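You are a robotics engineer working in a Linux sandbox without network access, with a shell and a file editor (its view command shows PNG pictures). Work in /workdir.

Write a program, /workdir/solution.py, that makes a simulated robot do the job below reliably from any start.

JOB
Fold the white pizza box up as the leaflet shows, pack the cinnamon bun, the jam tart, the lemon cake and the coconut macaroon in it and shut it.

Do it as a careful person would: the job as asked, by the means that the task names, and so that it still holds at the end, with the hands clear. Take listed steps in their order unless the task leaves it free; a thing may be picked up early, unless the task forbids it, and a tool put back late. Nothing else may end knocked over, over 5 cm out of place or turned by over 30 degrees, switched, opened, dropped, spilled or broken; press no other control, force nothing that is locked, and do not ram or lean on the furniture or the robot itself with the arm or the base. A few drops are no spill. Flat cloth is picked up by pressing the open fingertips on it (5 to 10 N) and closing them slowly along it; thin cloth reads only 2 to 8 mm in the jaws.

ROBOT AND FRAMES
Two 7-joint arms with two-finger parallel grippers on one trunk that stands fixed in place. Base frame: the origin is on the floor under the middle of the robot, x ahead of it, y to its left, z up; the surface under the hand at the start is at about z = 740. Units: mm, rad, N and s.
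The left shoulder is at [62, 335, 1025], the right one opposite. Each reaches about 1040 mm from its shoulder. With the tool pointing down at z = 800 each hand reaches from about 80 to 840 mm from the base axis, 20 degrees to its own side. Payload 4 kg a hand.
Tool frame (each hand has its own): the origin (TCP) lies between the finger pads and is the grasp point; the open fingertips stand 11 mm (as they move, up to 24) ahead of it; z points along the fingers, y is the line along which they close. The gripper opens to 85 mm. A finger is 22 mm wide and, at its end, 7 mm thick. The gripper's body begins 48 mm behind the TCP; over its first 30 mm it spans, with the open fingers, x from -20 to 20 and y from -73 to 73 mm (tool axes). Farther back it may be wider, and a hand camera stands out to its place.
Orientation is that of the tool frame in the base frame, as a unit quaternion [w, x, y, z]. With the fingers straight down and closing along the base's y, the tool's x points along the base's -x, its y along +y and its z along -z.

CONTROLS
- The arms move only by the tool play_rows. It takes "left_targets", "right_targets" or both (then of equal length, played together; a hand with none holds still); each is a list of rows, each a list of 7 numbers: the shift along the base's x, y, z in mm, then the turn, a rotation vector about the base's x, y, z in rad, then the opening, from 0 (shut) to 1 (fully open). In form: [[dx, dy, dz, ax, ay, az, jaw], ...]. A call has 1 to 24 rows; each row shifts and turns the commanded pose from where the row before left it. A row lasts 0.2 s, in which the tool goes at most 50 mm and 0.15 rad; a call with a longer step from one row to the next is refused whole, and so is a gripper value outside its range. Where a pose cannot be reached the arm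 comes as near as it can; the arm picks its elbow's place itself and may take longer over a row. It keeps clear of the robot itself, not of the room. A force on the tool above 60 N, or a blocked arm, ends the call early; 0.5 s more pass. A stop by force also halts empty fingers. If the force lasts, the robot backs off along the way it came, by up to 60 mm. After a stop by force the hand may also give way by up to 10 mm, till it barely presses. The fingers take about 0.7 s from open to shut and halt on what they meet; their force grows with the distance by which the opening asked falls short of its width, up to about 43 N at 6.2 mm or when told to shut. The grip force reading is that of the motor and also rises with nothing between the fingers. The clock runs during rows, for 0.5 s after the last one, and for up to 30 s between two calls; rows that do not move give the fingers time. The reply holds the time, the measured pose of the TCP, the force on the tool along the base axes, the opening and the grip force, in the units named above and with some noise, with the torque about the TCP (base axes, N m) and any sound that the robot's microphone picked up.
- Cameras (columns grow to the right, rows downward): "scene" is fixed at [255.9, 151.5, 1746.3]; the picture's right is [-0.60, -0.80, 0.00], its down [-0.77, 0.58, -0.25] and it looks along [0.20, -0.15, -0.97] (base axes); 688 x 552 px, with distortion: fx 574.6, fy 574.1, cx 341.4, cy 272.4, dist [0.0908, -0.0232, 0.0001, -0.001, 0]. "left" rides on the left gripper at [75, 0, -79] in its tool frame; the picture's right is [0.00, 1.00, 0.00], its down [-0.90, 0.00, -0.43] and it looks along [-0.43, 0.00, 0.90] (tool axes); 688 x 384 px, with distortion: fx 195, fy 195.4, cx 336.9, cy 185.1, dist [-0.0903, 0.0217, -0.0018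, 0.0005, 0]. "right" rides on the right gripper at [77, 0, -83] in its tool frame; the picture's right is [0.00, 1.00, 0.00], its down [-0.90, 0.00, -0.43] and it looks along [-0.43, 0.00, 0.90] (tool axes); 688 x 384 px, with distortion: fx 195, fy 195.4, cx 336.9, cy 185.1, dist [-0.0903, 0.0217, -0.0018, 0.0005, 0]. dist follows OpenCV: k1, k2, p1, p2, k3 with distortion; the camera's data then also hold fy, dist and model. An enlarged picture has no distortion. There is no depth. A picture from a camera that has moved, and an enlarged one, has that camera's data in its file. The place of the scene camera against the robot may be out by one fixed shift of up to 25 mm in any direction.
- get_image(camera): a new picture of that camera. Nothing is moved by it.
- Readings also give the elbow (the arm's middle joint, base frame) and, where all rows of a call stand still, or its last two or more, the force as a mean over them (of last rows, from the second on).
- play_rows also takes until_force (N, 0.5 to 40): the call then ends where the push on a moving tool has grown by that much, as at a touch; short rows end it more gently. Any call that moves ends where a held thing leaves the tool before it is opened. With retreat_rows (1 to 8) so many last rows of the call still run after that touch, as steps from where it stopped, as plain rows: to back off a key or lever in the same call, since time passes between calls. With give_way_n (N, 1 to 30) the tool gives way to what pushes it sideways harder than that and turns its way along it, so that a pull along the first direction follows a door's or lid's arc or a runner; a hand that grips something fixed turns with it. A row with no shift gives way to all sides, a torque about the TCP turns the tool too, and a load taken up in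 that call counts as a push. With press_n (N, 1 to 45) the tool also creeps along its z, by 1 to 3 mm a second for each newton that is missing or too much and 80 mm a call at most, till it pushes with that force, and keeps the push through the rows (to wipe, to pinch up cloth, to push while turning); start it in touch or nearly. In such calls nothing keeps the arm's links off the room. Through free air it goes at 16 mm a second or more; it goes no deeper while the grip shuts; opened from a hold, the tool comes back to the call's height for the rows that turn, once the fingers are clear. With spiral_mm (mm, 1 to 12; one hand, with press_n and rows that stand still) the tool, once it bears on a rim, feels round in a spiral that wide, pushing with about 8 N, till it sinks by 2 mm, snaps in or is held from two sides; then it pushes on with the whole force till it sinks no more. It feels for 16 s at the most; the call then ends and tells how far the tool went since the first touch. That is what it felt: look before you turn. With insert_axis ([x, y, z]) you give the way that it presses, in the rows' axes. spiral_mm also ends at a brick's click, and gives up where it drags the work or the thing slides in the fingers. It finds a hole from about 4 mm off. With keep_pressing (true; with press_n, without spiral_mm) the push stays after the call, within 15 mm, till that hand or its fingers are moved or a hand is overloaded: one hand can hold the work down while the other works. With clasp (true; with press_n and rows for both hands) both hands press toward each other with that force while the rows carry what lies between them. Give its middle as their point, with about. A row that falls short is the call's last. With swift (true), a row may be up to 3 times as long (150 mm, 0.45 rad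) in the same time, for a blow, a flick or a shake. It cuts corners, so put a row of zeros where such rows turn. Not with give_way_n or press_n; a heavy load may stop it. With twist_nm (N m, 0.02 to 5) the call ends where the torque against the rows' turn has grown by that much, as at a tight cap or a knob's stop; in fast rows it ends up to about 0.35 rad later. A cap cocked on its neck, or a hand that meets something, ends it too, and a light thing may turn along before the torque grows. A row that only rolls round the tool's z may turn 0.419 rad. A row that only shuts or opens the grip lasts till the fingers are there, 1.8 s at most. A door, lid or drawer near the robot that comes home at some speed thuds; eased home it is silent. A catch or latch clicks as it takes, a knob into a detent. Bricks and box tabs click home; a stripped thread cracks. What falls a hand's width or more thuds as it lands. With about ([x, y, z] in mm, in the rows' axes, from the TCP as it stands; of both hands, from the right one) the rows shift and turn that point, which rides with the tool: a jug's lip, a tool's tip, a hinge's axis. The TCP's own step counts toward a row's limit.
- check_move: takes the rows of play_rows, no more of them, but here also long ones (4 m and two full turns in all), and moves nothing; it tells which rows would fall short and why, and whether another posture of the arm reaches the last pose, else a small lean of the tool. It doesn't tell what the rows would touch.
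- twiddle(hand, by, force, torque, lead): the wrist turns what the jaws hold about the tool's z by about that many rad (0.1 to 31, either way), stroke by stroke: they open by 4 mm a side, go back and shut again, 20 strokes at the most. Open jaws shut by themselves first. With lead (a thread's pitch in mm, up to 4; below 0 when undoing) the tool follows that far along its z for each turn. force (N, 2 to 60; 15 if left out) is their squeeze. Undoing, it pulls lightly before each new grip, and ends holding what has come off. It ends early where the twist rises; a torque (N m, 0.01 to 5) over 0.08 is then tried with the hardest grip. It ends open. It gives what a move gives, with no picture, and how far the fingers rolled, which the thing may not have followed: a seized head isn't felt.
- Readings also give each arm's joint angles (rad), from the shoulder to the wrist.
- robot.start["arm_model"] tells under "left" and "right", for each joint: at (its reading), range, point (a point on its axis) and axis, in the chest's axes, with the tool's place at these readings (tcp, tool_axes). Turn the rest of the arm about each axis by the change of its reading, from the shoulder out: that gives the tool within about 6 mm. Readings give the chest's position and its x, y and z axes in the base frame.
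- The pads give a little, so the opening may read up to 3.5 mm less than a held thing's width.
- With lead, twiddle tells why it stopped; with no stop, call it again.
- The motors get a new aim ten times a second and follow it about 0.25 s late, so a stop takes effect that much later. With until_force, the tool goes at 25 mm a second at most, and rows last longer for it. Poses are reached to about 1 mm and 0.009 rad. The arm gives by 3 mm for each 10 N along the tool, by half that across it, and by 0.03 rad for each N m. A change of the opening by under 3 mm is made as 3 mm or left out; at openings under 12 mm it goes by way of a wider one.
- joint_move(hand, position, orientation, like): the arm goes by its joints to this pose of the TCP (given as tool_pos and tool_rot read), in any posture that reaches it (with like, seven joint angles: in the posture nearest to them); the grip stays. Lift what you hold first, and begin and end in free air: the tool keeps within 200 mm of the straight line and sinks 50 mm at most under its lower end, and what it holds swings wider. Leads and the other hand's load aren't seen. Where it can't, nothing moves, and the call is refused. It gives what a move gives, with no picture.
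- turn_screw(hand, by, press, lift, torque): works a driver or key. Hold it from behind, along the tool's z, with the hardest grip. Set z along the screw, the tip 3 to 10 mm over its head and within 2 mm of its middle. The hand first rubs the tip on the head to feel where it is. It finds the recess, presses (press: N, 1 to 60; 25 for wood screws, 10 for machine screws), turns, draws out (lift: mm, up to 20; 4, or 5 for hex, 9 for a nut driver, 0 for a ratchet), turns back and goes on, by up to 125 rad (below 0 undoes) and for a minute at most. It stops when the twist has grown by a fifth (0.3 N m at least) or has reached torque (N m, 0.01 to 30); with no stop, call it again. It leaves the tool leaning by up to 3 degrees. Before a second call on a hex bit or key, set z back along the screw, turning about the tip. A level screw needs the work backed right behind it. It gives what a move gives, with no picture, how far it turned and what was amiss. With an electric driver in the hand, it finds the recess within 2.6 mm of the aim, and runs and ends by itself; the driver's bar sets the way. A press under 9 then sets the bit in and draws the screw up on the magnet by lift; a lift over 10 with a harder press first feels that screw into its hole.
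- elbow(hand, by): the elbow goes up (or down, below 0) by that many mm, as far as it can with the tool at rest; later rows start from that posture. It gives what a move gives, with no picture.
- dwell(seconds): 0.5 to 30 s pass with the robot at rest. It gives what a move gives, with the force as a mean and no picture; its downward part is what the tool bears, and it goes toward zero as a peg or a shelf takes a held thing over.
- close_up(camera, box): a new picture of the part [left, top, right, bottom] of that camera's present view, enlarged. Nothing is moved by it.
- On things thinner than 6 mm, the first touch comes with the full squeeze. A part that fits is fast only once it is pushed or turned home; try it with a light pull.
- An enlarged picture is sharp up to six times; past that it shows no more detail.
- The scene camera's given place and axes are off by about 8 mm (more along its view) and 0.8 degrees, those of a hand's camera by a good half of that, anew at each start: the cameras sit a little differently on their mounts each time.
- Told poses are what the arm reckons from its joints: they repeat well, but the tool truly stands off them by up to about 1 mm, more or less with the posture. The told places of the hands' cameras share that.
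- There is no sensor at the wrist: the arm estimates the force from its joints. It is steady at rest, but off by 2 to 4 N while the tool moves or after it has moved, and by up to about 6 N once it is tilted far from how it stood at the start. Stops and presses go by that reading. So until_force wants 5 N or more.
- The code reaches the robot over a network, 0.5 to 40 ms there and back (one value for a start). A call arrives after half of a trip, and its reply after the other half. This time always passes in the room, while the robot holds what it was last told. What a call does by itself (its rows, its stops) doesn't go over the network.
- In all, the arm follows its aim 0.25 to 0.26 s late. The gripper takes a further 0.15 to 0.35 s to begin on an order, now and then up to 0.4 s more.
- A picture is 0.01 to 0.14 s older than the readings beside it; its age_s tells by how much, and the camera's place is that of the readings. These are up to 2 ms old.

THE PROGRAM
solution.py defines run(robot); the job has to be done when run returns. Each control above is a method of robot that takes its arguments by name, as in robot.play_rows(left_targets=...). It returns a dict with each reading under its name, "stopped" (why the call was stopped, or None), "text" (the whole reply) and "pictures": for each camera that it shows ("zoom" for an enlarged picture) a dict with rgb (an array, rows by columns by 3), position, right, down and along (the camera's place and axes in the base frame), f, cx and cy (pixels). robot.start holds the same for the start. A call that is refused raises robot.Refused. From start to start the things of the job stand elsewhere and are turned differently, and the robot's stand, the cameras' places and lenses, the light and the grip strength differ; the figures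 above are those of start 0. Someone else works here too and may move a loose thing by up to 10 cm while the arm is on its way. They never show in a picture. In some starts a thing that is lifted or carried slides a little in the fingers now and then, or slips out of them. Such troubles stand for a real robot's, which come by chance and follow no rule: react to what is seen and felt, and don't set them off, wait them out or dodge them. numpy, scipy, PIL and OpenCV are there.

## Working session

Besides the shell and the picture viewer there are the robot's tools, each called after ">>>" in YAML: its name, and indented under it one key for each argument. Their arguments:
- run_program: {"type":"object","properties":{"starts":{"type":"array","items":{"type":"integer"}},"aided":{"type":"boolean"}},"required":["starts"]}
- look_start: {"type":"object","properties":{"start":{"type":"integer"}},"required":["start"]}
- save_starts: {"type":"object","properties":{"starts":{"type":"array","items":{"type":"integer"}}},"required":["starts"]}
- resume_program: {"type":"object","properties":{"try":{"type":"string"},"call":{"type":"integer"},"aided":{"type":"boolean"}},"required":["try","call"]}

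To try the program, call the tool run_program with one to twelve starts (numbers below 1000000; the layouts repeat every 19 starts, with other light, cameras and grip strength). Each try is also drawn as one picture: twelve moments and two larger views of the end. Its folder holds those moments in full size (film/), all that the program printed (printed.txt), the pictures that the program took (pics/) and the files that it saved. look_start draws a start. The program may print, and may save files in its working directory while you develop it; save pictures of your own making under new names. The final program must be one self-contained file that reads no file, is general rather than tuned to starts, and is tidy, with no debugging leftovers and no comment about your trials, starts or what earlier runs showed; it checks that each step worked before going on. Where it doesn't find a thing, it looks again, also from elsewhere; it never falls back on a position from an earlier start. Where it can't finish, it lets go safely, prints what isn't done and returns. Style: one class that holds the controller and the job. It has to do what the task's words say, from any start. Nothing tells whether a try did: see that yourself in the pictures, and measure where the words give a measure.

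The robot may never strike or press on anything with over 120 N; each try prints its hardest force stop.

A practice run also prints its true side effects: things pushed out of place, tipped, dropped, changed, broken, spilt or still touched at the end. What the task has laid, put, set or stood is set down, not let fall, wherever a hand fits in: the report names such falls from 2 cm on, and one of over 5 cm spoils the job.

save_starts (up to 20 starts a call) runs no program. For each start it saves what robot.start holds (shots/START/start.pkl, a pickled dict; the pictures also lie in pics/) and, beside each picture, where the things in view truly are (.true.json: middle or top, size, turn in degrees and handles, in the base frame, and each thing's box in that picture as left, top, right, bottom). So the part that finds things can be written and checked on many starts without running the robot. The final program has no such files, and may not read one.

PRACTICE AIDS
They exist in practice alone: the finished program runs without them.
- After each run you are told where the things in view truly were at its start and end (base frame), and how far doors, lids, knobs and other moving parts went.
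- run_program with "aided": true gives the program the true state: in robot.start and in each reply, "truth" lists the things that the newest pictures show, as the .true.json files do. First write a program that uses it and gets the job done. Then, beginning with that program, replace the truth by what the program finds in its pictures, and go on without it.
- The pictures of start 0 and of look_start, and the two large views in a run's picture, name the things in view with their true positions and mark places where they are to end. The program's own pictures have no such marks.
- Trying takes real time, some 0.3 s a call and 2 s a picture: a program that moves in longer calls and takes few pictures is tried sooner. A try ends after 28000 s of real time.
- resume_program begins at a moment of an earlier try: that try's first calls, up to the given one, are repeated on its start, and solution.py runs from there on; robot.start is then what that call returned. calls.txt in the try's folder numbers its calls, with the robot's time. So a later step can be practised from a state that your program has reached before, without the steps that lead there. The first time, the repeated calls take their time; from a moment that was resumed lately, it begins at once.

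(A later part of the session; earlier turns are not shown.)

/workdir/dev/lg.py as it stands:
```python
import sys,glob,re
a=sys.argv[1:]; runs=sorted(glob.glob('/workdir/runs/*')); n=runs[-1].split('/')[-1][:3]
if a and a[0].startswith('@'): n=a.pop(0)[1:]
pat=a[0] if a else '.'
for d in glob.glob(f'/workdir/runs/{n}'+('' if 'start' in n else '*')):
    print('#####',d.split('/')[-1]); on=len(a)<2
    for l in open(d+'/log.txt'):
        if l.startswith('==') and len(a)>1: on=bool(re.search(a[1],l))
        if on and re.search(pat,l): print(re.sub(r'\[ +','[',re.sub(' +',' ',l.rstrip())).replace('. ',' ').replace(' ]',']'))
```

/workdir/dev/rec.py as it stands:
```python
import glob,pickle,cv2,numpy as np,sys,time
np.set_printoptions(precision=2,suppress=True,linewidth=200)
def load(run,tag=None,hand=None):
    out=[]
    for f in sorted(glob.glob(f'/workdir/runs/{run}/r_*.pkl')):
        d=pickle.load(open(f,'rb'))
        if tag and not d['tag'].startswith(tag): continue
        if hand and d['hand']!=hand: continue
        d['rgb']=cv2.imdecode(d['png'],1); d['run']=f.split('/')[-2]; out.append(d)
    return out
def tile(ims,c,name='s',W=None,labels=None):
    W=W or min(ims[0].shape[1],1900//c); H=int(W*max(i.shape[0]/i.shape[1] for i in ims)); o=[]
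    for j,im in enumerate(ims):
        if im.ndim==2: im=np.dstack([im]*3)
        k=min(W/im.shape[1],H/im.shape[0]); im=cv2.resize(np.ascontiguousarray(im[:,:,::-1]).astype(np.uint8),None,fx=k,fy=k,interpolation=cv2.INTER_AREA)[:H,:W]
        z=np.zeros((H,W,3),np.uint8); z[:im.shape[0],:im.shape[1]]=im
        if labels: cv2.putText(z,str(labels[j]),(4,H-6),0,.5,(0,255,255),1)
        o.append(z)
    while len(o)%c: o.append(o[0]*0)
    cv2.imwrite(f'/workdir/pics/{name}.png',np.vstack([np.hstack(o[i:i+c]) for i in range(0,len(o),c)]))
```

```bash
cd /workdir && python3 dev/lg.py @042_start18 . 'fold_back|fold_front' | grep -v 'see \(hold\|lift\)' | cut -c1-190 | head -48; python3 dev/lg.py @042_start14 'slid|burden'; python3 dev/lg.py @042_start15 'slid|burden'; cd dev; python3 -c "
from rec import *
for k in (14,15,3):
  last=None
  for r in load(f'042_start{k}'):
    v=r.get('T',{}).get('small red t-shirt')
    if v and v['centre']!=last: last=v['centre']; print(k,r['n'],last,v['own_corners'][3])
"
```

```text
##### 042_start18
== fold_front call 169 t 309.7
172 see take_end 0.81 mv0 err(-0.3,0.0,-0.1)
176 push l[2.1 31.5 6.7] P[0 -4 -32] r[-2.7 -154.5 4] P[0 14 -4] w58.0/7.5 box(0.3,0.1,0.0) fFE89
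 |0 r45 N14 T-4 |4 r45 N16 T0 |10 r44 N14 T1 |15 r44 N14 T3 |20 r44 N15 T4 |30 r45 N14 T5 |39 r45 N16 T5 |50 r46 N15 T5 |61 r46 N15 T5
189 scoop r[-2 -140 13.1] P[0 -5 -1] w2.7/34.9 box(0.2,0.7,0.0) FW4 WT10 IW44
190 hoist r[-3 -77.5 71.7] P[-2 12 3] w3.2/35.0 box(-0.2,1.5,-0.1 tilt2) FW91 WT-1 IW-1 BW2 nS90 nFE93 fFE94
 ! 192 play_rows ['stages', 'fold_front', 'raise_front'] ['stopped in row 3 (left hand): the force on the tool passed its limit at 60 N (the readings are from after the stop); the commanded 
195 see raise_front 0.68 mv3 FW=50 IW=14 err(-0.1,-0.2,0.0)
198 over r[3 -69.8 65.4] P[1 0 -2] box(0.1,19.0,0.2) FW88 WT3 IW23 BW0 nFE90 fS91 fFE90
199 over r[3.6 -66.5 58.5] P[-2 2 -10] box(0.1,19.2,0.2) FW90 WT10 IW32
200 over r[2.9 -67.1 55] P[-2 3 -23] box(0.1,19.2,0.2) WT17 IW34
201 down r[1.3 -45 50.8] P[-6 2 -40] box(-0.9,38.2,0.2) WT48 IW27 nFE102 fFE102
206 see crease_inner NOT-OK 0.26 mv0 FW=52 IW=25 err(0.6,-38.7,0.0) IW+26 BAD
212 hold l[-0.9 30.6 7.2] P[-2 1 -22] box(-0.1,0.6,-0.0) FW52 WT26 IW20 nFE86 fFE89
215 hook r[1 -68.9 63.5] P[1 -1 -2] w46.4/0.4 box(-0.2,1.0,0.2) FW88 nS88 nFE89
216 roll r[1.9 -62.4 46.9] P[-2 0 -3] w43.5/1.2 box(-0.2,1.1,0.2) FW90 WT48 IW38
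217 roll r[1.1 -67 32.8] P[-1 1 -3] w29.6/1.0 box(-0.2,1.1,0.2) WT91
218 roll r[0.5 -72.4 27.1] P[0 1 -8] w19.2/4.0 box(-0.2,1.1,0.2) WT98 IW58 nS90
219 deep r[-0.4 -71.5 21.6] P[-3 -1 -21] w20.7/10.7 box(-0.2,1.1,0.2)
222 squeezed r[-0.5 -72.9 21.1] P[-1 -5 -17] w19.2/41.1 box(-0.2,1.0,0.2) WT93 IW68
225 cage r[-41.2 -78.5 15] P[-6 -1 -6] w9.5/23.8 box(-2.3,-1.1,1.4) WT71 IW109
228 press l[42.4 -84.9 65.1] P[-3 -1 -1] r[-44.5 -79 14.8] P[0 0 -4] w9.2/23.2 box(-7.2,-0.9,0.2)
229 press l[42.9 -83.2 58.7] P[-2 1 -2] r[-44.4 -79 14.8] P[0 0 -5] w9.2/23.5 box(-7.2,-0.9,0.2)
230 press l[43.1 -82.1 57] P[-2 -1 -6] r[-44.4 -78.9 14.8] P[0 0 -4] w9.2/23.2 box(-7.2,-0.9,0.2)
231 press l[43.1 -81.7 56.6] P[-2 -1 -11] r[-44.4 -78.9 14.8] P[0 0 -4] w9.2/23.7 box(-7.0,-0.9,0.4)
232 press l[43.1 -81.2 55.9] P[-2 -2 -15] r[-44.4 -78.9 14.8] P[0 0 -4] w9.2/23.6 box(-7.0,-0.9,0.4)
238 see fold_front 0.91 mv6 FW=89 err(0.1,-0.1,0.0)
242 slid [424.5 -172.4 -0.3] [404.5 -212.4 0] r[20.9 -119.1 20.5] P[0 -2 -1] w9.5/26.7 box(19.5,-40.8,0.4) WT76 IW105
245 see slide_box 0.87 mv1 err(0.4,-0.2,0.1)
== fold_back call 245 t 447.8
250 hold r[3.1 166.7 6.7] P[0 -1 -26] box(-0.7,-1.1,-0.0) IW103
253 see take_end 0.88 mv1 err(0.8,0.6,-0.0) IW-16
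257 push l[0.9 263.4 16.2] P[-2 -2 1] w55.9/0.1 r[3.2 167.2 6.6] P[0 6 -32] box(-0.3,-0.6,-0.1)
 |58 r15 N0 T3
263 see take_end 0.82 mv1 err(0.2,0.4,0.1) IW-16
267 push l[-1.6 260.9 18.6] P[0 -2 -3] w55.9/0.1 r[3.2 167.4 6.6] P[0 5 -33] box(-0.2,-0.4,-0.1)
 |70 r16 N3 T1
273 see take_end 0.84 mv1 err(0.3,0.3,0.1) IW-16
277 push l[-1.7 263.1 17.2] P[-1 -2 0] w55.9/0.0 r[3.3 167.4 6.6] P[0 4 -33] box(-0.3,-0.3,-0.1)
 |61 r15 N1 T2
283 see take_end 0.83 mv0 err(-0.0,0.1,0.1) IW-16
287 push l[-0.2 263.3 15.8] P[-2 -2 1] w56.8/0.1 r[3.4 167.7 6.6] P[0 6 -33] box(0.0,-0.1,-0.1)
 |57 r14 N1 T2
FAILED JobFailed('an end of the blank cannot be lifted')
real 852 sim 505.5
##### 042_start14
77 slid [619.6 -267.8 207.6] [529.6 -197.8 183] r[126.1 -117.8 21] P[1 -2 0] w2.9/24.4 box(47.9,-104.8,-24.5) nS90 nFE-40 nBE-40
80 see slide_box 0.93 mv2 err(0.6,1.5,-0.1)
234 slid [528.2 -201.9 180.7] [538.2 -111.9 183] l[-8.2 -167.7 17.7] P[-1 -2 0] w9.6/19.6 box(-11.2,-89.1,2.0) WT90
237 see slide_box 0.87 mv1 err(-0.3,-0.1,-0.3)
##### 042_start15
93 burden r[-4.3 352.2 6.9] P[-2 4 -16] box(-0.1,-1.6,0.1) nS86
97 slid [636.7 -283.6 204.9] [476.7 -273.6 183] l[202.6 -127.1 20.4] P[0 4 -7] w2.8/35.9 box(146.0,-70.2,-29.7)
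106 slid [474.6 -282.4 175.1] [476.7 -273.6 183] r[71.1 24 20.6] P[0 0 0] w2.8/35.9 box(-1.5,-9.7,7.9) nS90
109 see slide_box 0.98 mv1 err(0.2,1.9,-0.0)
255 slid [468.5 -274.6 179.5] [468.5 -194.6 186] l[8.7 -157.7 20] P[0 1 -1] w9.6/26.8 box(2.3,-80.3,6.6) WT91 IW89 nS90 fS90
258 see slide_box 0.78 mv1 err(-0.4,1.2,0.0)
14 13 [873.0, -600.0, 772.0] [819.0, -523.0, 741.0]
14 442 [752.0, -562.0, 764.0] [626.0, -507.0, 741.0]
15 13 [823.0, -651.0, 772.0] [768.0, -573.0, 741.0]
15 102 [824.0, -636.0, 765.0] [745.0, -568.0, 741.0]
3 13 [673.0, -601.0, 772.0] [618.0, -524.0, 741.0]
3 231 [663.0, -591.0, 770.0] [591.0, -499.0, 741.0]
```

```bash
cd /workdir && wc -l src/*.py dev/*.py && cat src/p0_head.py src/p1_model.py src/p2_arm.py
```

```text
   129 src/p0_head.py
    48 src/p1_model.py
   164 src/p2_arm.py
   233 src/p3_eye.py
   120 src/p4_look.py
   222 src/p5_fold.py
   503 src/p6_job.py
    96 dev/aid.py
    43 dev/common.py
     2 dev/e1.py
     7 dev/ed.py
    11 dev/fitc.py
    23 dev/geo.py
     9 dev/lg.py
    96 dev/lib.py
    36 dev/mock.py
    13 dev/mockx.py
    71 dev/ops.py
   117 dev/ops2.py
    12 dev/r1.py
    11 dev/r2.py
    20 dev/rec.py
    16 dev/show.py
  1419 dev/sol.py
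    19 dev/t1.py
    13 dev/t10.py
    14 dev/t11.py
    14 dev/t2.py
    20 dev/t3.py
    11 dev/t4.py
    18 dev/t5.py
    38 dev/t6.py
    11 dev/t7.py
    10 dev/t8.py
     8 dev/t9.py
  3597 total
"""Fold a flat pizza box, pack four pastries in it and shut it.

Lengths are in mm, angles in degrees and forces in N. Most places are given in the box frame:
its origin is on the table under the middle of the box's floor, y points to the lid, z up and
x to the robot's side. It is left-handed where the lid lies to the robot's left.
"""
import re
import time
from collections import namedtuple

import cv2
import numpy as np
from scipy import ndimage
from scipy.signal import fftconvolve
from scipy.spatial.transform import Rotation

TABLE = 740.0
CARD = 3.0
UP = np.array([0.0, 0.0, 1.0])
SHOULDER = {'left': np.array([62.0, 335.0, 1025.0]), 'right': np.array([62.0, -335.0, 1025.0])}
WRIST = 310.0
REACH = (265.0, 700.0)
NEAR, BACK, FAR, FRONT = 0, 90, 180, -90
CHART_LOW, CHART_HIGH, CHART_PITCH = (100, -900), (1000, 800), 4

Pose = namedtuple('Pose', 'place axes opening')
Panel = namedtuple('Panel', 'parent hinge way length outline')
Edges = namedtuple('Edges', 'numbers pixels along across fluted darkens')
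Pastry = namedtuple('Pastry', 'name width radius tint leeway specks place')

PASTRIES = (Pastry('cinnamon bun', 51, 25.0, (0.27, 0.40), 0.10, 0, (-28, 29)),
            Pastry('jam tart', 50, 20.0, (0.55, 0.10), 0.18, 0, (28, -27)),
            Pastry('lemon cake', 48, 24.0, (0.05, 0.55), 0.14, 0, (28, 29)),
            Pastry('coconut macaroon', 47, 22.5, (0.04, 0.09), 0.10, 1, (-28, -27)))


class JobFailed(Exception):
    pass


def both_halves(half):
    return half + [(-x, y) for x, y in reversed(half)]


def blank():
    """The panels of the flat blank: each hangs on its parent and points from its hinge along way."""
    panels = {
        'floor': Panel(None, None, None, None, both_halves([(76.5, -81.7), (76.5, 81.6)])),
        'front': Panel('floor', (0, -81.7), FRONT, 49.1, both_halves([(78, -130.8), (78, -81.7)])),
        'top': Panel('front', (0, -130.8), FRONT, 6.6, both_halves([(73.7, -137.4), (73.7, -130.8)])),
        'inner': Panel('top', (0, -137.4), FRONT, 46.9, both_halves(
            [(25, -184.3), (26.5, -187.4), (57.5, -187.4), (59, -184.3), (70.8, -184.3), (73.5, -137.4)])),
        'back': Panel('floor', (0, 81.6), BACK, 49.0, both_halves([(76.5, 81.6), (76.5, 130.6)])),
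        'lid': Panel('back', (0, 130.6), BACK, 152.8, both_halves([(72.1, 130.6), (72.1, 283.4)])),
        'flap': Panel('lid', (0, 283.4), BACK, 41.6, both_halves([(67.3, 283.4), (55.7, 325)]))}
    for side, way in ((1, NEAR), (-1, FAR)):
        def mirrored(outline):
            return [(side * x, y) for x, y in outline][::side]
        panels['side', side] = Panel('floor', (side * 76.5, 0), way, 49.3, mirrored(
            [(76.5, -78.2), (125.8, -78.2), (125.8, 78.2), (76.5, 78.2)]))
        panels['front ear', side] = Panel(('side', side), (side * 102, -78.2), FRONT, 60.0, mirrored(
            [(80, -138.2), (113.7, -138.2), (123.7, -118.5), (123.7, -78.2), (80, -78.2)]))
        panels['back ear', side] = Panel(('side', side), (side * 102, 78.2), BACK, 56.1, mirrored(
            [(80, 78.2), (123.8, 78.2), (123.8, 114.9), (113.7, 134.3), (80, 134.3)]))
        panels['wing', side] = Panel('lid', (side * 72.1, 207), way, 41.5, mirrored(
            [(72.1, 137), (81, 138.5), (89, 144), (97, 152), (106, 166), (113.6, 182), (113.6, 261),
             (72.1, 277.3)]))
    return panels


PANELS = blank()


def unit(azimuth):
    return np.array([np.cos(np.radians(azimuth)), np.sin(np.radians(azimuth)), 0.0])


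def azimuth_of(vector):
    return np.degrees(np.arctan2(vector[1], vector[0]))


def wrapped(angle):
    return (angle + 180) % 360 - 180


def turn(vector):
    """The rotation matrix of a rotation vector in degrees."""
    return cv2.Rodrigues(np.radians(np.asarray(vector, float)))[0]


def down(camera, lean=0.0, toward=0.0):
    """Tool axes with the fingers down, the camera at one azimuth and the wrist leaned toward another."""
    return turn(lean * unit(toward + 90)) @ np.column_stack([unit(camera), unit(camera - 90), -UP])


def lookout(hand, ahead=0.0, aside=0.0, outward=0.0):
    """A pose high over the hand's own half of the table."""
    side = np.sign(SHOULDER[hand][1])
    return Pose(np.array([430 + ahead, (280 + aside) * side, TABLE + 290]), down(outward * side), 0.0)


def twist(hand, place, axes):
    """How far the camera is turned from pointing away from the shoulder."""
    return wrapped(azimuth_of(axes[:, 0]) - azimuth_of(place - SHOULDER[hand]))


def tip_length(opening):
    """How far the fingertips stand ahead of the TCP."""
    return np.sqrt(57.5 ** 2 - (opening / 2 - 5.7) ** 2) - 33.0


def slope(way, angle):
    """Direction and outer normal of a panel that pointed along way and is raised by angle."""
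    c, s, _ = unit(angle)
    return unit(way) * c + UP * s, unit(way) * s - UP * c


def folded(angles):
    """For each panel the rotation and shift that take it from the flat blank to its folded place."""
    places = {'floor': (np.eye(3), np.zeros(3))}
    for name, panel in PANELS.items():
        if panel.parent:
            rotation, shift = places[panel.parent]
            own = turn(angles[name] * unit(panel.way - 90))
            hinge = np.array([*panel.hinge, CARD / 2])
            places[name] = rotation @ own, shift + rotation @ (hinge - own @ hinge)
    return places


def inside(outline, points):
    """Which of the plane's points lie in the polygon."""
    x, y = points[..., 0], points[..., 1]
    odd = np.zeros(x.shape, bool)
    for (x0, y0), (x1, y1) in zip(outline, outline[1:] + outline[:1]):
        if y0 != y1:
            odd ^= ((y0 > y) != (y1 > y)) & (x < x0 + (y - y0) * (x1 - x0) / (y1 - y0))
    return odd


def edge_spots():
    """Spots along the panels' edges: panel, place, outward direction, neighbouring panel and whether it's a crease."""
    spots = []
    outlines = [panel.outline for panel in PANELS.values()]
    for number, corners in enumerate(map(np.array, outlines)):
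        for start, end in zip(corners, np.roll(corners, -1, 0)):
            count = int(np.linalg.norm(end - start) / 4)
            out = unit(azimuth_of(end - start) - 90)
            for index in range(count):
                place = np.append(start + (end - start) * (index + 0.5) / count, CARD / 2)
                mate = next((n for n, outline in enumerate(outlines) if inside(outline, place + 4.5 * out)), number)
                crease = bool(inside(outlines[mate], place + 0.5 * out))
                if not crease or index % 2:
                    spots.append((number, place, out, mate, crease))
    return [np.array(column) for column in zip(*spots)]


EDGE_PANEL, EDGE_PLACE, EDGE_OUT, EDGE_MATE, EDGE_CREASE = edge_spots()


def sample(image, pixels):
    """The image's values at pixel places (column, row), blended between pixels."""
    flat = np.ascontiguousarray(pixels, np.float32).reshape(len(pixels), -1, 2)
    values = cv2.remap(image, flat, None, cv2.INTER_LINEAR, borderMode=cv2.BORDER_REPLICATE)
    return values.reshape(pixels.shape[:-1] + image.shape[2:])


def tints(rgb):
    """How much redder than green and how much greener than blue colours are, whatever their brightness."""
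    return -np.diff(np.log(rgb + 12), axis=-1)


def level_grid(low, high, pitch, height):
    """Points of the base frame on a level plane, indexed by x and y."""
    x, y = np.meshgrid(np.arange(low[0], high[0], pitch), np.arange(low[1], high[1], pitch), indexing='ij')
    return np.stack([x, y, np.full(x.shape, TABLE + height)], -1)


class BoxPacker:
    """The controller and the job."""

    def __init__(self, robot):
        self.robot = robot
        self.state = robot.start
        self.aim = {hand: self.measured(hand) for hand in SHOULDER}
        self.mount = {hand: np.zeros(6) for hand in SHOULDER}
        self.fore, self.aft = 'left', 'right'
        self.box = None
        self.angles = {name: 0.0 for name, panel in PANELS.items() if panel.parent}
        self.holder = None
        self.clicks = 0
        self.room = None
        self.burden = None
        self.white = None
        self.pastries = {}

    # ---------------------------------------------------------------- arms

    @property
    def origin(self):
        return np.array([*self.box[:2], TABLE])

    @property
    def mirror(self):
        return np.array([1 if self.fore == 'left' else -1, 1, 1])

    @property
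    def axes(self):
        return turn(self.box[2] * UP) * self.mirror

    def local(self, point):
        """A point of the base frame in the box frame."""
        return self.axes.T @ (point - self.origin)

    def call(self, control, **arguments):
        reply = getattr(self.robot, control)(**arguments)
        if 'left_tool_pos' in reply:
            self.state = reply
        self.clicks += sum(line.count('click') for line in reply['text'].split('\n') if 'heard' in line)
        return reply

    def wait(self, seconds):
        self.call('dwell', seconds=seconds)

    def measured(self, hand):
        axes = Rotation.from_quat(np.roll(self.state[hand + '_tool_rot'], -1)).as_matrix()
        opening = float(np.clip(self.state[hand + '_opening'], 0, 85))
        return Pose(np.array(self.state[hand + '_tool_pos']), axes, opening)

    def tip(self, hand):
        """The point between the fingertips, in the box frame."""
        place, axes, opening = self.measured(hand)
        return self.local(place + axes[:, 2] * tip_length(opening))

    def push(self, hand):
        """The force that the hand exerts, in box axes."""
        return -self.axes.T @ self.state[hand + '_force']

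    def holds(self, hand):
        return self.state[hand + '_opening'] > 1.0 and self.state[hand + '_finger_force'] > 0.6

    def give(self, hand, place, push):
        """How far the springy arm has to be aimed past a place to exert a push there."""
        force = self.axes @ push
        out = unit(azimuth_of(place - SHOULDER[hand]))
        return force * [0.8, 0.8, 0.62] + 0.22 * (force[2] * out + (force @ out) * UP)

    def reachable(self, hand, point, axes):
        """The tool axes, twisted and leaned about the fingertips as far as the arm needs to get there."""
        heading = azimuth_of(point - SHOULDER[hand])
        wound = twist(hand, point, axes)
        axes = turn((wound - np.clip(wound, -158, 158)) * axes[:, 2]) @ axes
        for _ in range(80):
            span = np.linalg.norm(point - axes[:, 2] * (WRIST + 20) - SHOULDER[hand])
            if REACH[0] <= span <= REACH[1]:
                break
            axes = turn(0.5 * np.sign(REACH[0] - span) * unit(heading + 90)) @ axes
        return axes

    def pose(self, hand, point, axes, opening=0.0, pad=(0, 0, 0), push=(0, 0, 0)):
        """The pose that puts the fingertips, or the spot pad beside them, on a point of the box frame."""
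        point = self.origin + self.axes @ point
        axes = self.reachable(hand, point, self.axes @ axes)
        place = point - axes @ (pad + tip_length(opening) * UP) + self.give(hand, point, push)
        return Pose(place, axes * [1, self.mirror[0], 1], opening)

    def rows(self, hand, last, poses, step, swing):
        """Rows that lead from the last pose through the others, each with the pose at which it ends."""
        rows = []
        for pose in poses:
            shift = pose.place - last.place
            winding = twist(hand, *pose[:2]) - twist(hand, *last[:2])
            if abs(winding) > 150:
                halfway = Pose(last.place + shift / 2, turn(winding / 3 * UP) @ last.axes, pose.opening)
                rows += self.rows(hand, last, [halfway, pose], step, swing)
            else:
                spin = Rotation.from_matrix(pose.axes @ last.axes.T).as_rotvec(degrees=True)
                count = max(1, int(np.ceil(max(np.linalg.norm(shift) / step, np.linalg.norm(spin) / swing) - 1e-3)))
                row = [*(shift / count).tolist(), *np.radians(spin / count).tolist(), float(pose.opening / 85)]
                for part in np.arange(1, count + 1) / count:
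                    rows.append((row, Pose(last.place + shift * part, turn(spin * part) @ last.axes, pose.opening)))
            last = pose
        return rows

    def play(self, paths, step=40.0, swing=8.0, laden=None, **options):
        """Moves the hands along their paths together. Tells whether they went all the way."""
        rows = {hand: self.rows(hand, self.aim[hand], poses, step, swing) for hand, poses in paths.items()}
        count = max(map(len, rows.values()))
        for own in rows.values():
            row, pose = own[-1]
            own += [([0.0] * 6 + row[6:], pose)] * (count - len(own))
        for first in range(0, count, 24):
            part = {hand: own[first:first + 24] for hand, own in rows.items()}
            targets = {hand + '_targets': [row for row, _ in own] for hand, own in part.items()}
            reply = self.call('play_rows', **targets, **options)
            cut_short = reply['stopped'] or 'out of reach' in reply['text']
            for hand, own in part.items():
                pose = own[-1][1]
                self.aim[hand] = self.measured(hand)._replace(opening=pose.opening) if cut_short else pose
            if 'left the tool' in str(reply['stopped']):
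                self.wait(1)
                if laden is None or self.holds(laden):
                    done = first + int(re.search(r'row (\d+)|$', reply['text']).group(1) or 1) - 1
                    rest = {hand: [pose for _, pose in own[done:]] for hand, own in rows.items()}
                    return self.play(rest, step, swing, laden, **options)
            if cut_short:
                return False
        return True

    def move(self, hand, *poses, **options):
        return self.play({hand: poses}, **options)

    def haul(self, hand, *poses, **options):
        """Moves a hand that holds something. Tells whether it got there with it."""
        return self.move(hand, *poses, laden=hand, **options) and self.holds(hand)

    def grip(self, hand, opening):
        self.move(hand, *[self.aim[hand]._replace(opening=opening)] * 3)

    def risen(self, hand, height):
        """The present pose with the fingertips at least so high over the table."""
        place, axes, opening = self.aim[hand]
        return Pose(np.array([*place[:2], max(place[2], TABLE + tip_length(0) + height)]), axes, opening)

    def swing_to(self, hand, pose):
        """Goes to a pose by the joints, into the posture with the elbow up and the wrist unwound."""
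        sign = 1 if hand == 'right' else -1
        heading = azimuth_of(pose.place - SHOULDER[hand])
        like = [sign * np.radians(heading), 0.6, 0.0, 1.4, 0.0, 1.1, sign * np.radians(twist(hand, *pose[:2]))]
        self.call('joint_move', hand=hand, position=pose.place.tolist(), like=[float(q) for q in like],
                  orientation=np.roll(Rotation.from_matrix(pose.axes).as_quat(), 1).tolist())
        self.aim[hand] = pose._replace(opening=self.aim[hand].opening)

    def trim(self, pushes):
        """Corrects the hands' aims so that they exert the given pushes."""
        paths = {}
        for hand, push in pushes.items():
            place = self.measured(hand).place
            lead = self.aim[hand].place + self.give(hand, place, push - self.push(hand)) - place
            paths[hand] = [self.aim[hand]._replace(place=place + lead * min(1, 32 / np.linalg.norm(lead)))]
        self.play(paths, step=5)
```

```bash
cd /workdir && cat src/p5_fold.py
```

```text
    # ---------------------------------------------------------------- handling the card

    def retire(self, *hands):
        """Takes hands up and away to their own sides."""
        height = max(self.outline(*PANELS)[:, 2].max() + 35, 130)
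        self.play({hand: [self.risen(hand, height), lookout(hand, -30, 200)] for hand in hands})

    def hold(self, hand, y):
        """Pins the card to the table with shut fingers, at y on the box's middle line."""
        if self.holder == hand and np.linalg.norm(self.tip(hand)[:2] - (0, y)) < 10:
            return
        self.let_go()
        way = FRONT if hand == self.fore else BACK
        axes = down(way, 24, way)
        other = self.aft if hand == self.fore else self.fore
        if not self.holds(other) and (self.tip(other)[1] - y) * np.sign(way) > -160:
            self.move(other, self.risen(other, 90), self.pose(other, (0, y, 130) - 170 * unit(way), down(FAR)))
        self.move(hand, self.risen(hand, 90), self.pose(hand, (0, y, 110), axes))
        self.look(hand)
        self.move(hand, self.pose(hand, (0, y, 85), axes), self.pose(hand, (0, y, 14), axes), step=25)
        self.holder = hand
        self.move(hand, self.pose(hand, (0, y, 6.5), axes, push=-28 * UP), step=6)
        self.trim({hand: -28 * UP})
        self.log('hold', [hand])

    def let_go(self):
        """Lifts the hand that pins the card."""
        if self.holder:
            hand, self.holder = self.holder, None
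            here = self.aim[hand]._replace(place=self.measured(hand).place)
            self.move(hand, *[here._replace(place=here.place + z * UP) for z in (0, 5, 15, 100)], step=25)

    def lift_edge(self, hand, name, y, top):
        """Raises a lying panel by pushing on its cut edge with the pad of an open finger and dragging that up."""
        panel = PANELS[name]
        out = unit(panel.way)
        sideways = panel.way in (NEAR, FAR)
        hinge = np.array([panel.hinge[0], y if sideways else panel.hinge[1], 0])
        axes, opening, force = down(BACK if sideways else FAR, 8, panel.way), 56, 15.0
        pad = np.array([0, opening / 2 * np.sign(axes[:, 1] @ out), 0])

        def at(radius, height, push=(0, 0, 0)):
            return self.pose(hand, hinge + radius * out + height * UP, axes, opening, pad, push)

        radius, gap, _ = panel.length * unit(max(self.angles[name], 0))
        height = max(gap - 5, 0)
        ground = -4 * UP * (height == 0)
        self.move(hand, self.risen(hand, 80), at(radius + 8, 80), at(radius + 8, height + 8))
        self.move(hand, at(radius + 8, height, ground), at(radius, height, ground),
                  at(radius - 2, height, ground - 10 * out), step=4)
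        for _ in range(2):
            self.trim({hand: ground - force * out, self.holder: force / 3 * out - 33 * UP})
        self.log('push')
        reached, trace = 0.0, ''
        for _ in range(20):
            contact = self.tip(hand) + axes @ pad - hinge
            edge = contact + (gap - height) * UP
            angle = azimuth_of((edge @ out, edge[2]))
            along, under = slope(panel.way, angle)
            pressure = -self.push(hand) @ along
            trace += f' |{angle:.0f} r{edge @ along:.0f} N{pressure:.0f} T{-self.push(hand) @ under:.0f}'
            if pressure < 0.35 * force or edge @ along < panel.length - 12:
                break
            reached = angle
            if angle > top:
                break
            step = self.give(hand, self.aim[hand].place, 0.7 * (pressure - force) * along)
            step -= self.axes @ slope(panel.way, angle + 3)[1] * (4 if angle < 18 else 7)
            self.move(hand, self.aim[hand]._replace(place=self.aim[hand].place + step), step=3)
        self.say(trace)
        pinned = self.aim[self.holder]
        eased = self.measured(self.holder).place + self.give(self.holder, pinned.place, -28 * UP)
        self.play({hand: [at(contact @ out, contact[2] + 3), at(panel.length + 14, contact[2] + 15)],
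                   self.holder: [pinned._replace(place=eased)]}, step=15)
        self.angles[name] = max(self.angles[name], (0.5 if name == 'inner' else 0.6) * reached - 9)
        self.look(hand)

    def bend(self, hand, name, y, top):
        """Pushes a lifted side panel over to the angle top and keeps it there till the crease has set."""
        panel, start = PANELS[name], min(self.angles[name], 75)
        out, hinge = unit(panel.way), np.array([panel.hinge[0], y, CARD / 2])
        axes = down(BACK, 26, BACK)
        corners = np.array([(x, side * y, -z) for x in (-8, 8) for side in (1, -1)
                            for y, z in ((5.5, 0), (11, 6.5), (12.5, 11))]) @ axes.T

        def at(angle, force, off=(0, 0, 0)):
            along, under = slope(panel.way, angle)
            if angle < 95:
                point = hinge + panel.length * along + CARD / 2 * under + 12.5 * out
                point[2] = max(point[2] - 15, 5)
                return self.pose(hand, point + off, axes, push=-force * out)
            corner = corners[np.argmin(corners @ under)] * [1, 0, 1]
            return self.pose(hand, hinge + (panel.length - 8) * along + CARD / 2 * under - corner, axes,
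                             push=-force * under)

        self.move(hand, self.risen(hand, 55), at(start, 0, 12 * out + 45 * UP), at(start, 0, 9 * out))
        if self.move(hand, *[at(angle, 5) for angle in np.linspace(start, 90, 5)], step=15, until_force=25):
            self.move(hand, *[at(angle, 5) for angle in np.linspace(105, top, 5)], step=15)
            self.log('bent', [hand])
            self.wait(5)
            self.move(hand, *[at(angle, 0) for angle in np.linspace(top, 0.6 * top - 15, 5)], step=20)
            self.angles[name] = 0.57 * top
        self.move(hand, self.pose(hand, self.tip(hand) + 6 * out, axes))

    def turn_ear(self, hand, name, top):
        """Sweeps a shut hand round an ear's upright hinge till the ear is turned in by top."""
        panel = PANELS[name]
        side, end = name[1], unit(panel.way)[1]
        hinge = np.array([side * 77, panel.hinge[1], 8])
        axes = down(panel.way)

        def at(angle, rise=0):
            c, s, _ = unit(angle)
            along, behind = np.array([-side * s, end * c, 0]), np.array([side * c, end * s, 0])
            finger = max(11 * abs(s) + 5.5 * abs(c), 7 * abs(s) + 22 * abs(c))
            return self.pose(hand, hinge + 40 * along + (CARD / 2 + finger) * behind + rise * UP, axes)

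        start = self.angles[name] - 22
        self.move(hand, self.risen(hand, 75), at(start, 70), at(start, 10))
        self.move(hand, *map(at, np.linspace(start, top, 13)), step=20)
        self.log('ear', [hand])
        self.wait(5)
        self.move(hand, *map(at, np.linspace(top, 75, 7)), at(75, 70), step=25)

    def end_pose(self, hand, name, chain, lean, opening=0.0):
        """The grip on the panel at one end of the blank, with the wall that carries it raised by chain."""
        panel = PANELS[name]
        root = np.array([0, np.sign(panel.hinge[1]) * 81.6, CARD / 2])
        radius = abs(panel.hinge[1]) - 81.6 + min(chain / 10, 1)
        point = root + radius * slope(panel.way, chain)[0] + 16 * slope(panel.way, 90 - lean)[0]
        return self.pose(hand, point, down(FAR, lean, panel.way), opening)

    def scoop(self, hand, name):
        """Slips one finger under the lifted panel at an end of the blank and pinches that panel."""
        panel = PANELS[name]
        out, hinge = unit(panel.way), np.array([*panel.hinge, 0])
        axes = down(FAR, 30, panel.way)

        def at(radius, height, opening):
            pad = (0, np.sign(axes[:, 1] @ out) * opening / 2, 0)
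            return self.pose(hand, hinge + radius * out + height * UP, axes, opening, pad)

        start = panel.length + 12
        self.move(hand, self.risen(hand, 55), *[at(start, 50, 36)] * 2, at(start, 6, 36), step=25)
        self.move(hand, at(panel.length - 14, 7, 36), at(20, 10, 36), at(16, 12, 28), at(13, 13, 20), at(11, 14, 12),
                  *[self.end_pose(hand, name, 0, 30)] * 4, step=9)
        self.log('scoop', [hand])

    def pinch_from_above(self, hand, name):
        """Pinches the panel at an end of the blank where it already stands up."""
        panel = PANELS[name]
        above = self.pose(hand, (*panel.hinge, 75) + 27 * unit(panel.way), down(FAR, 20, panel.way), 44)
        self.move(hand, above, above, self.end_pose(hand, name, 0, 20, 44), step=25)
        self.grip(hand, 0)
        self.log('pinch', [hand])

    def spots(self, places, x, y):
        """Where a point of the box frame is with the box at each of many places, as complex numbers."""
        return places[:, :2] @ (1, 1j) + complex(self.mirror[0] * x, y) * np.exp(1j * np.radians(places[:, 2]))

    def lack(self, places, x, y, need):
        """By how much the free room round that point falls short of the need."""
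        cell = (self.spots(places, x, y) - complex(*CHART_LOW)) / CHART_PITCH
        return np.maximum(need - ndimage.map_coordinates(self.room, [cell.real, cell.imag], order=1), 0)

    def best_place(self, stages):
        """The place for the box where weighted stages of work have room and are in easy reach."""
        square = 180 * round(self.box[2] / 180)
        places = np.stack(np.meshgrid(self.box[0] + np.arange(-200, 201, 10), self.box[1] + np.arange(-300, 301, 10),
                                      square + np.arange(-30, 31, 3.0)), -1).reshape(-1, 3)
        places = np.vstack([self.box, places])

        cost = 0.004 * np.sum((places - self.box) ** 2, 1) + 3 * (places[:, 2] - square) ** 2
        middle = [(x, y) for x in (-76, 0, 76) for y in range(-80, 290, 60)]
        for x, y in middle + both_halves([(114, 182), (114, 261), (56, 325)]):
            cost += 4 * self.lack(places, x, y, 15) ** 2 + self.lack((places + self.box) / 2, x, y, 0) ** 2
        for weight, spaces, reaches in stages:
            cost += 8 * weight * sum(self.lack(places, *space) ** 2 for space in spaces)
            for hand, x, y in reaches:
                span = abs(self.spots(places, x, y) - complex(*SHOULDER[hand][:2]))
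                cost += weight * (0.05 * (span - span.clip(340, 600)) ** 2 + (span - span.clip(285, 685)) ** 2)
        return places[np.argmin(cost) if cost[0] - cost.min() > 150 else 0]

    def draw_box(self, hand, wall, axes, opening, target):
        """Takes the box by a spot of a wall and draws it over the table toward a place."""
        above, astride = (self.pose(hand, (*wall, z), axes, 40) for z in (75, 22))
        self.move(hand, above, above, astride, step=25)
        self.grip(hand, opening)
        grip, path = self.aim[hand], []
        for part in np.linspace(0, 1, 7):
            x, y, yaw = part * (target - self.box)
            rotation = turn(yaw * UP)
            path.append(Pose(self.origin + (x, y, 0) + rotation @ (grip.place - self.origin),
                             rotation @ grip.axes, opening))
        self.haul(hand, *path, step=15, swing=3)
        done = np.argmin([np.linalg.norm(pose.place - self.aim[hand].place) for pose in path]) / 6
        self.log(f'slid {self.box} {target}', [hand])
        self.box = self.box + done * (target - self.box)
        self.grip(hand, 40)

    def slide_box(self, hand, wall, camera, opening, target):
        """Slides the box to a place and checks that it is there."""
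        for _ in range(3):
            if np.linalg.norm((target - self.box) * (1, 1, 3)) < 15:
                return
            self.let_go()
            self.retire(*set(SHOULDER) - {hand})
            self.draw_box(hand, wall, down(camera), opening, target)
            self.inspect(hand, 2 * wall[1] if camera == BACK else -20, camera)

    def pull_free(self, side, target):
        """Holds down what lies on the blank and draws the blank out from under it by a raised side."""
        x, y, _ = self.local(self.burden)
        above, pinning = (self.pose(self.aft, (x, y, z), down(FAR), push=-force * UP) for z, force in ((130, 0), (2, 14)))
        self.move(self.aft, self.risen(self.aft, 130), above)
        self.move(self.aft, pinning, step=12)
        self.log('burden', [self.aft])
        self.let_go()
        self.draw_box(self.fore, (side * 76.5, -25), down(FRONT, 20, FRONT), 0, target)
        self.move(self.aft, above, step=20)
        self.retire(self.fore)
        self.inspect(self.aft, 150, FAR)
```

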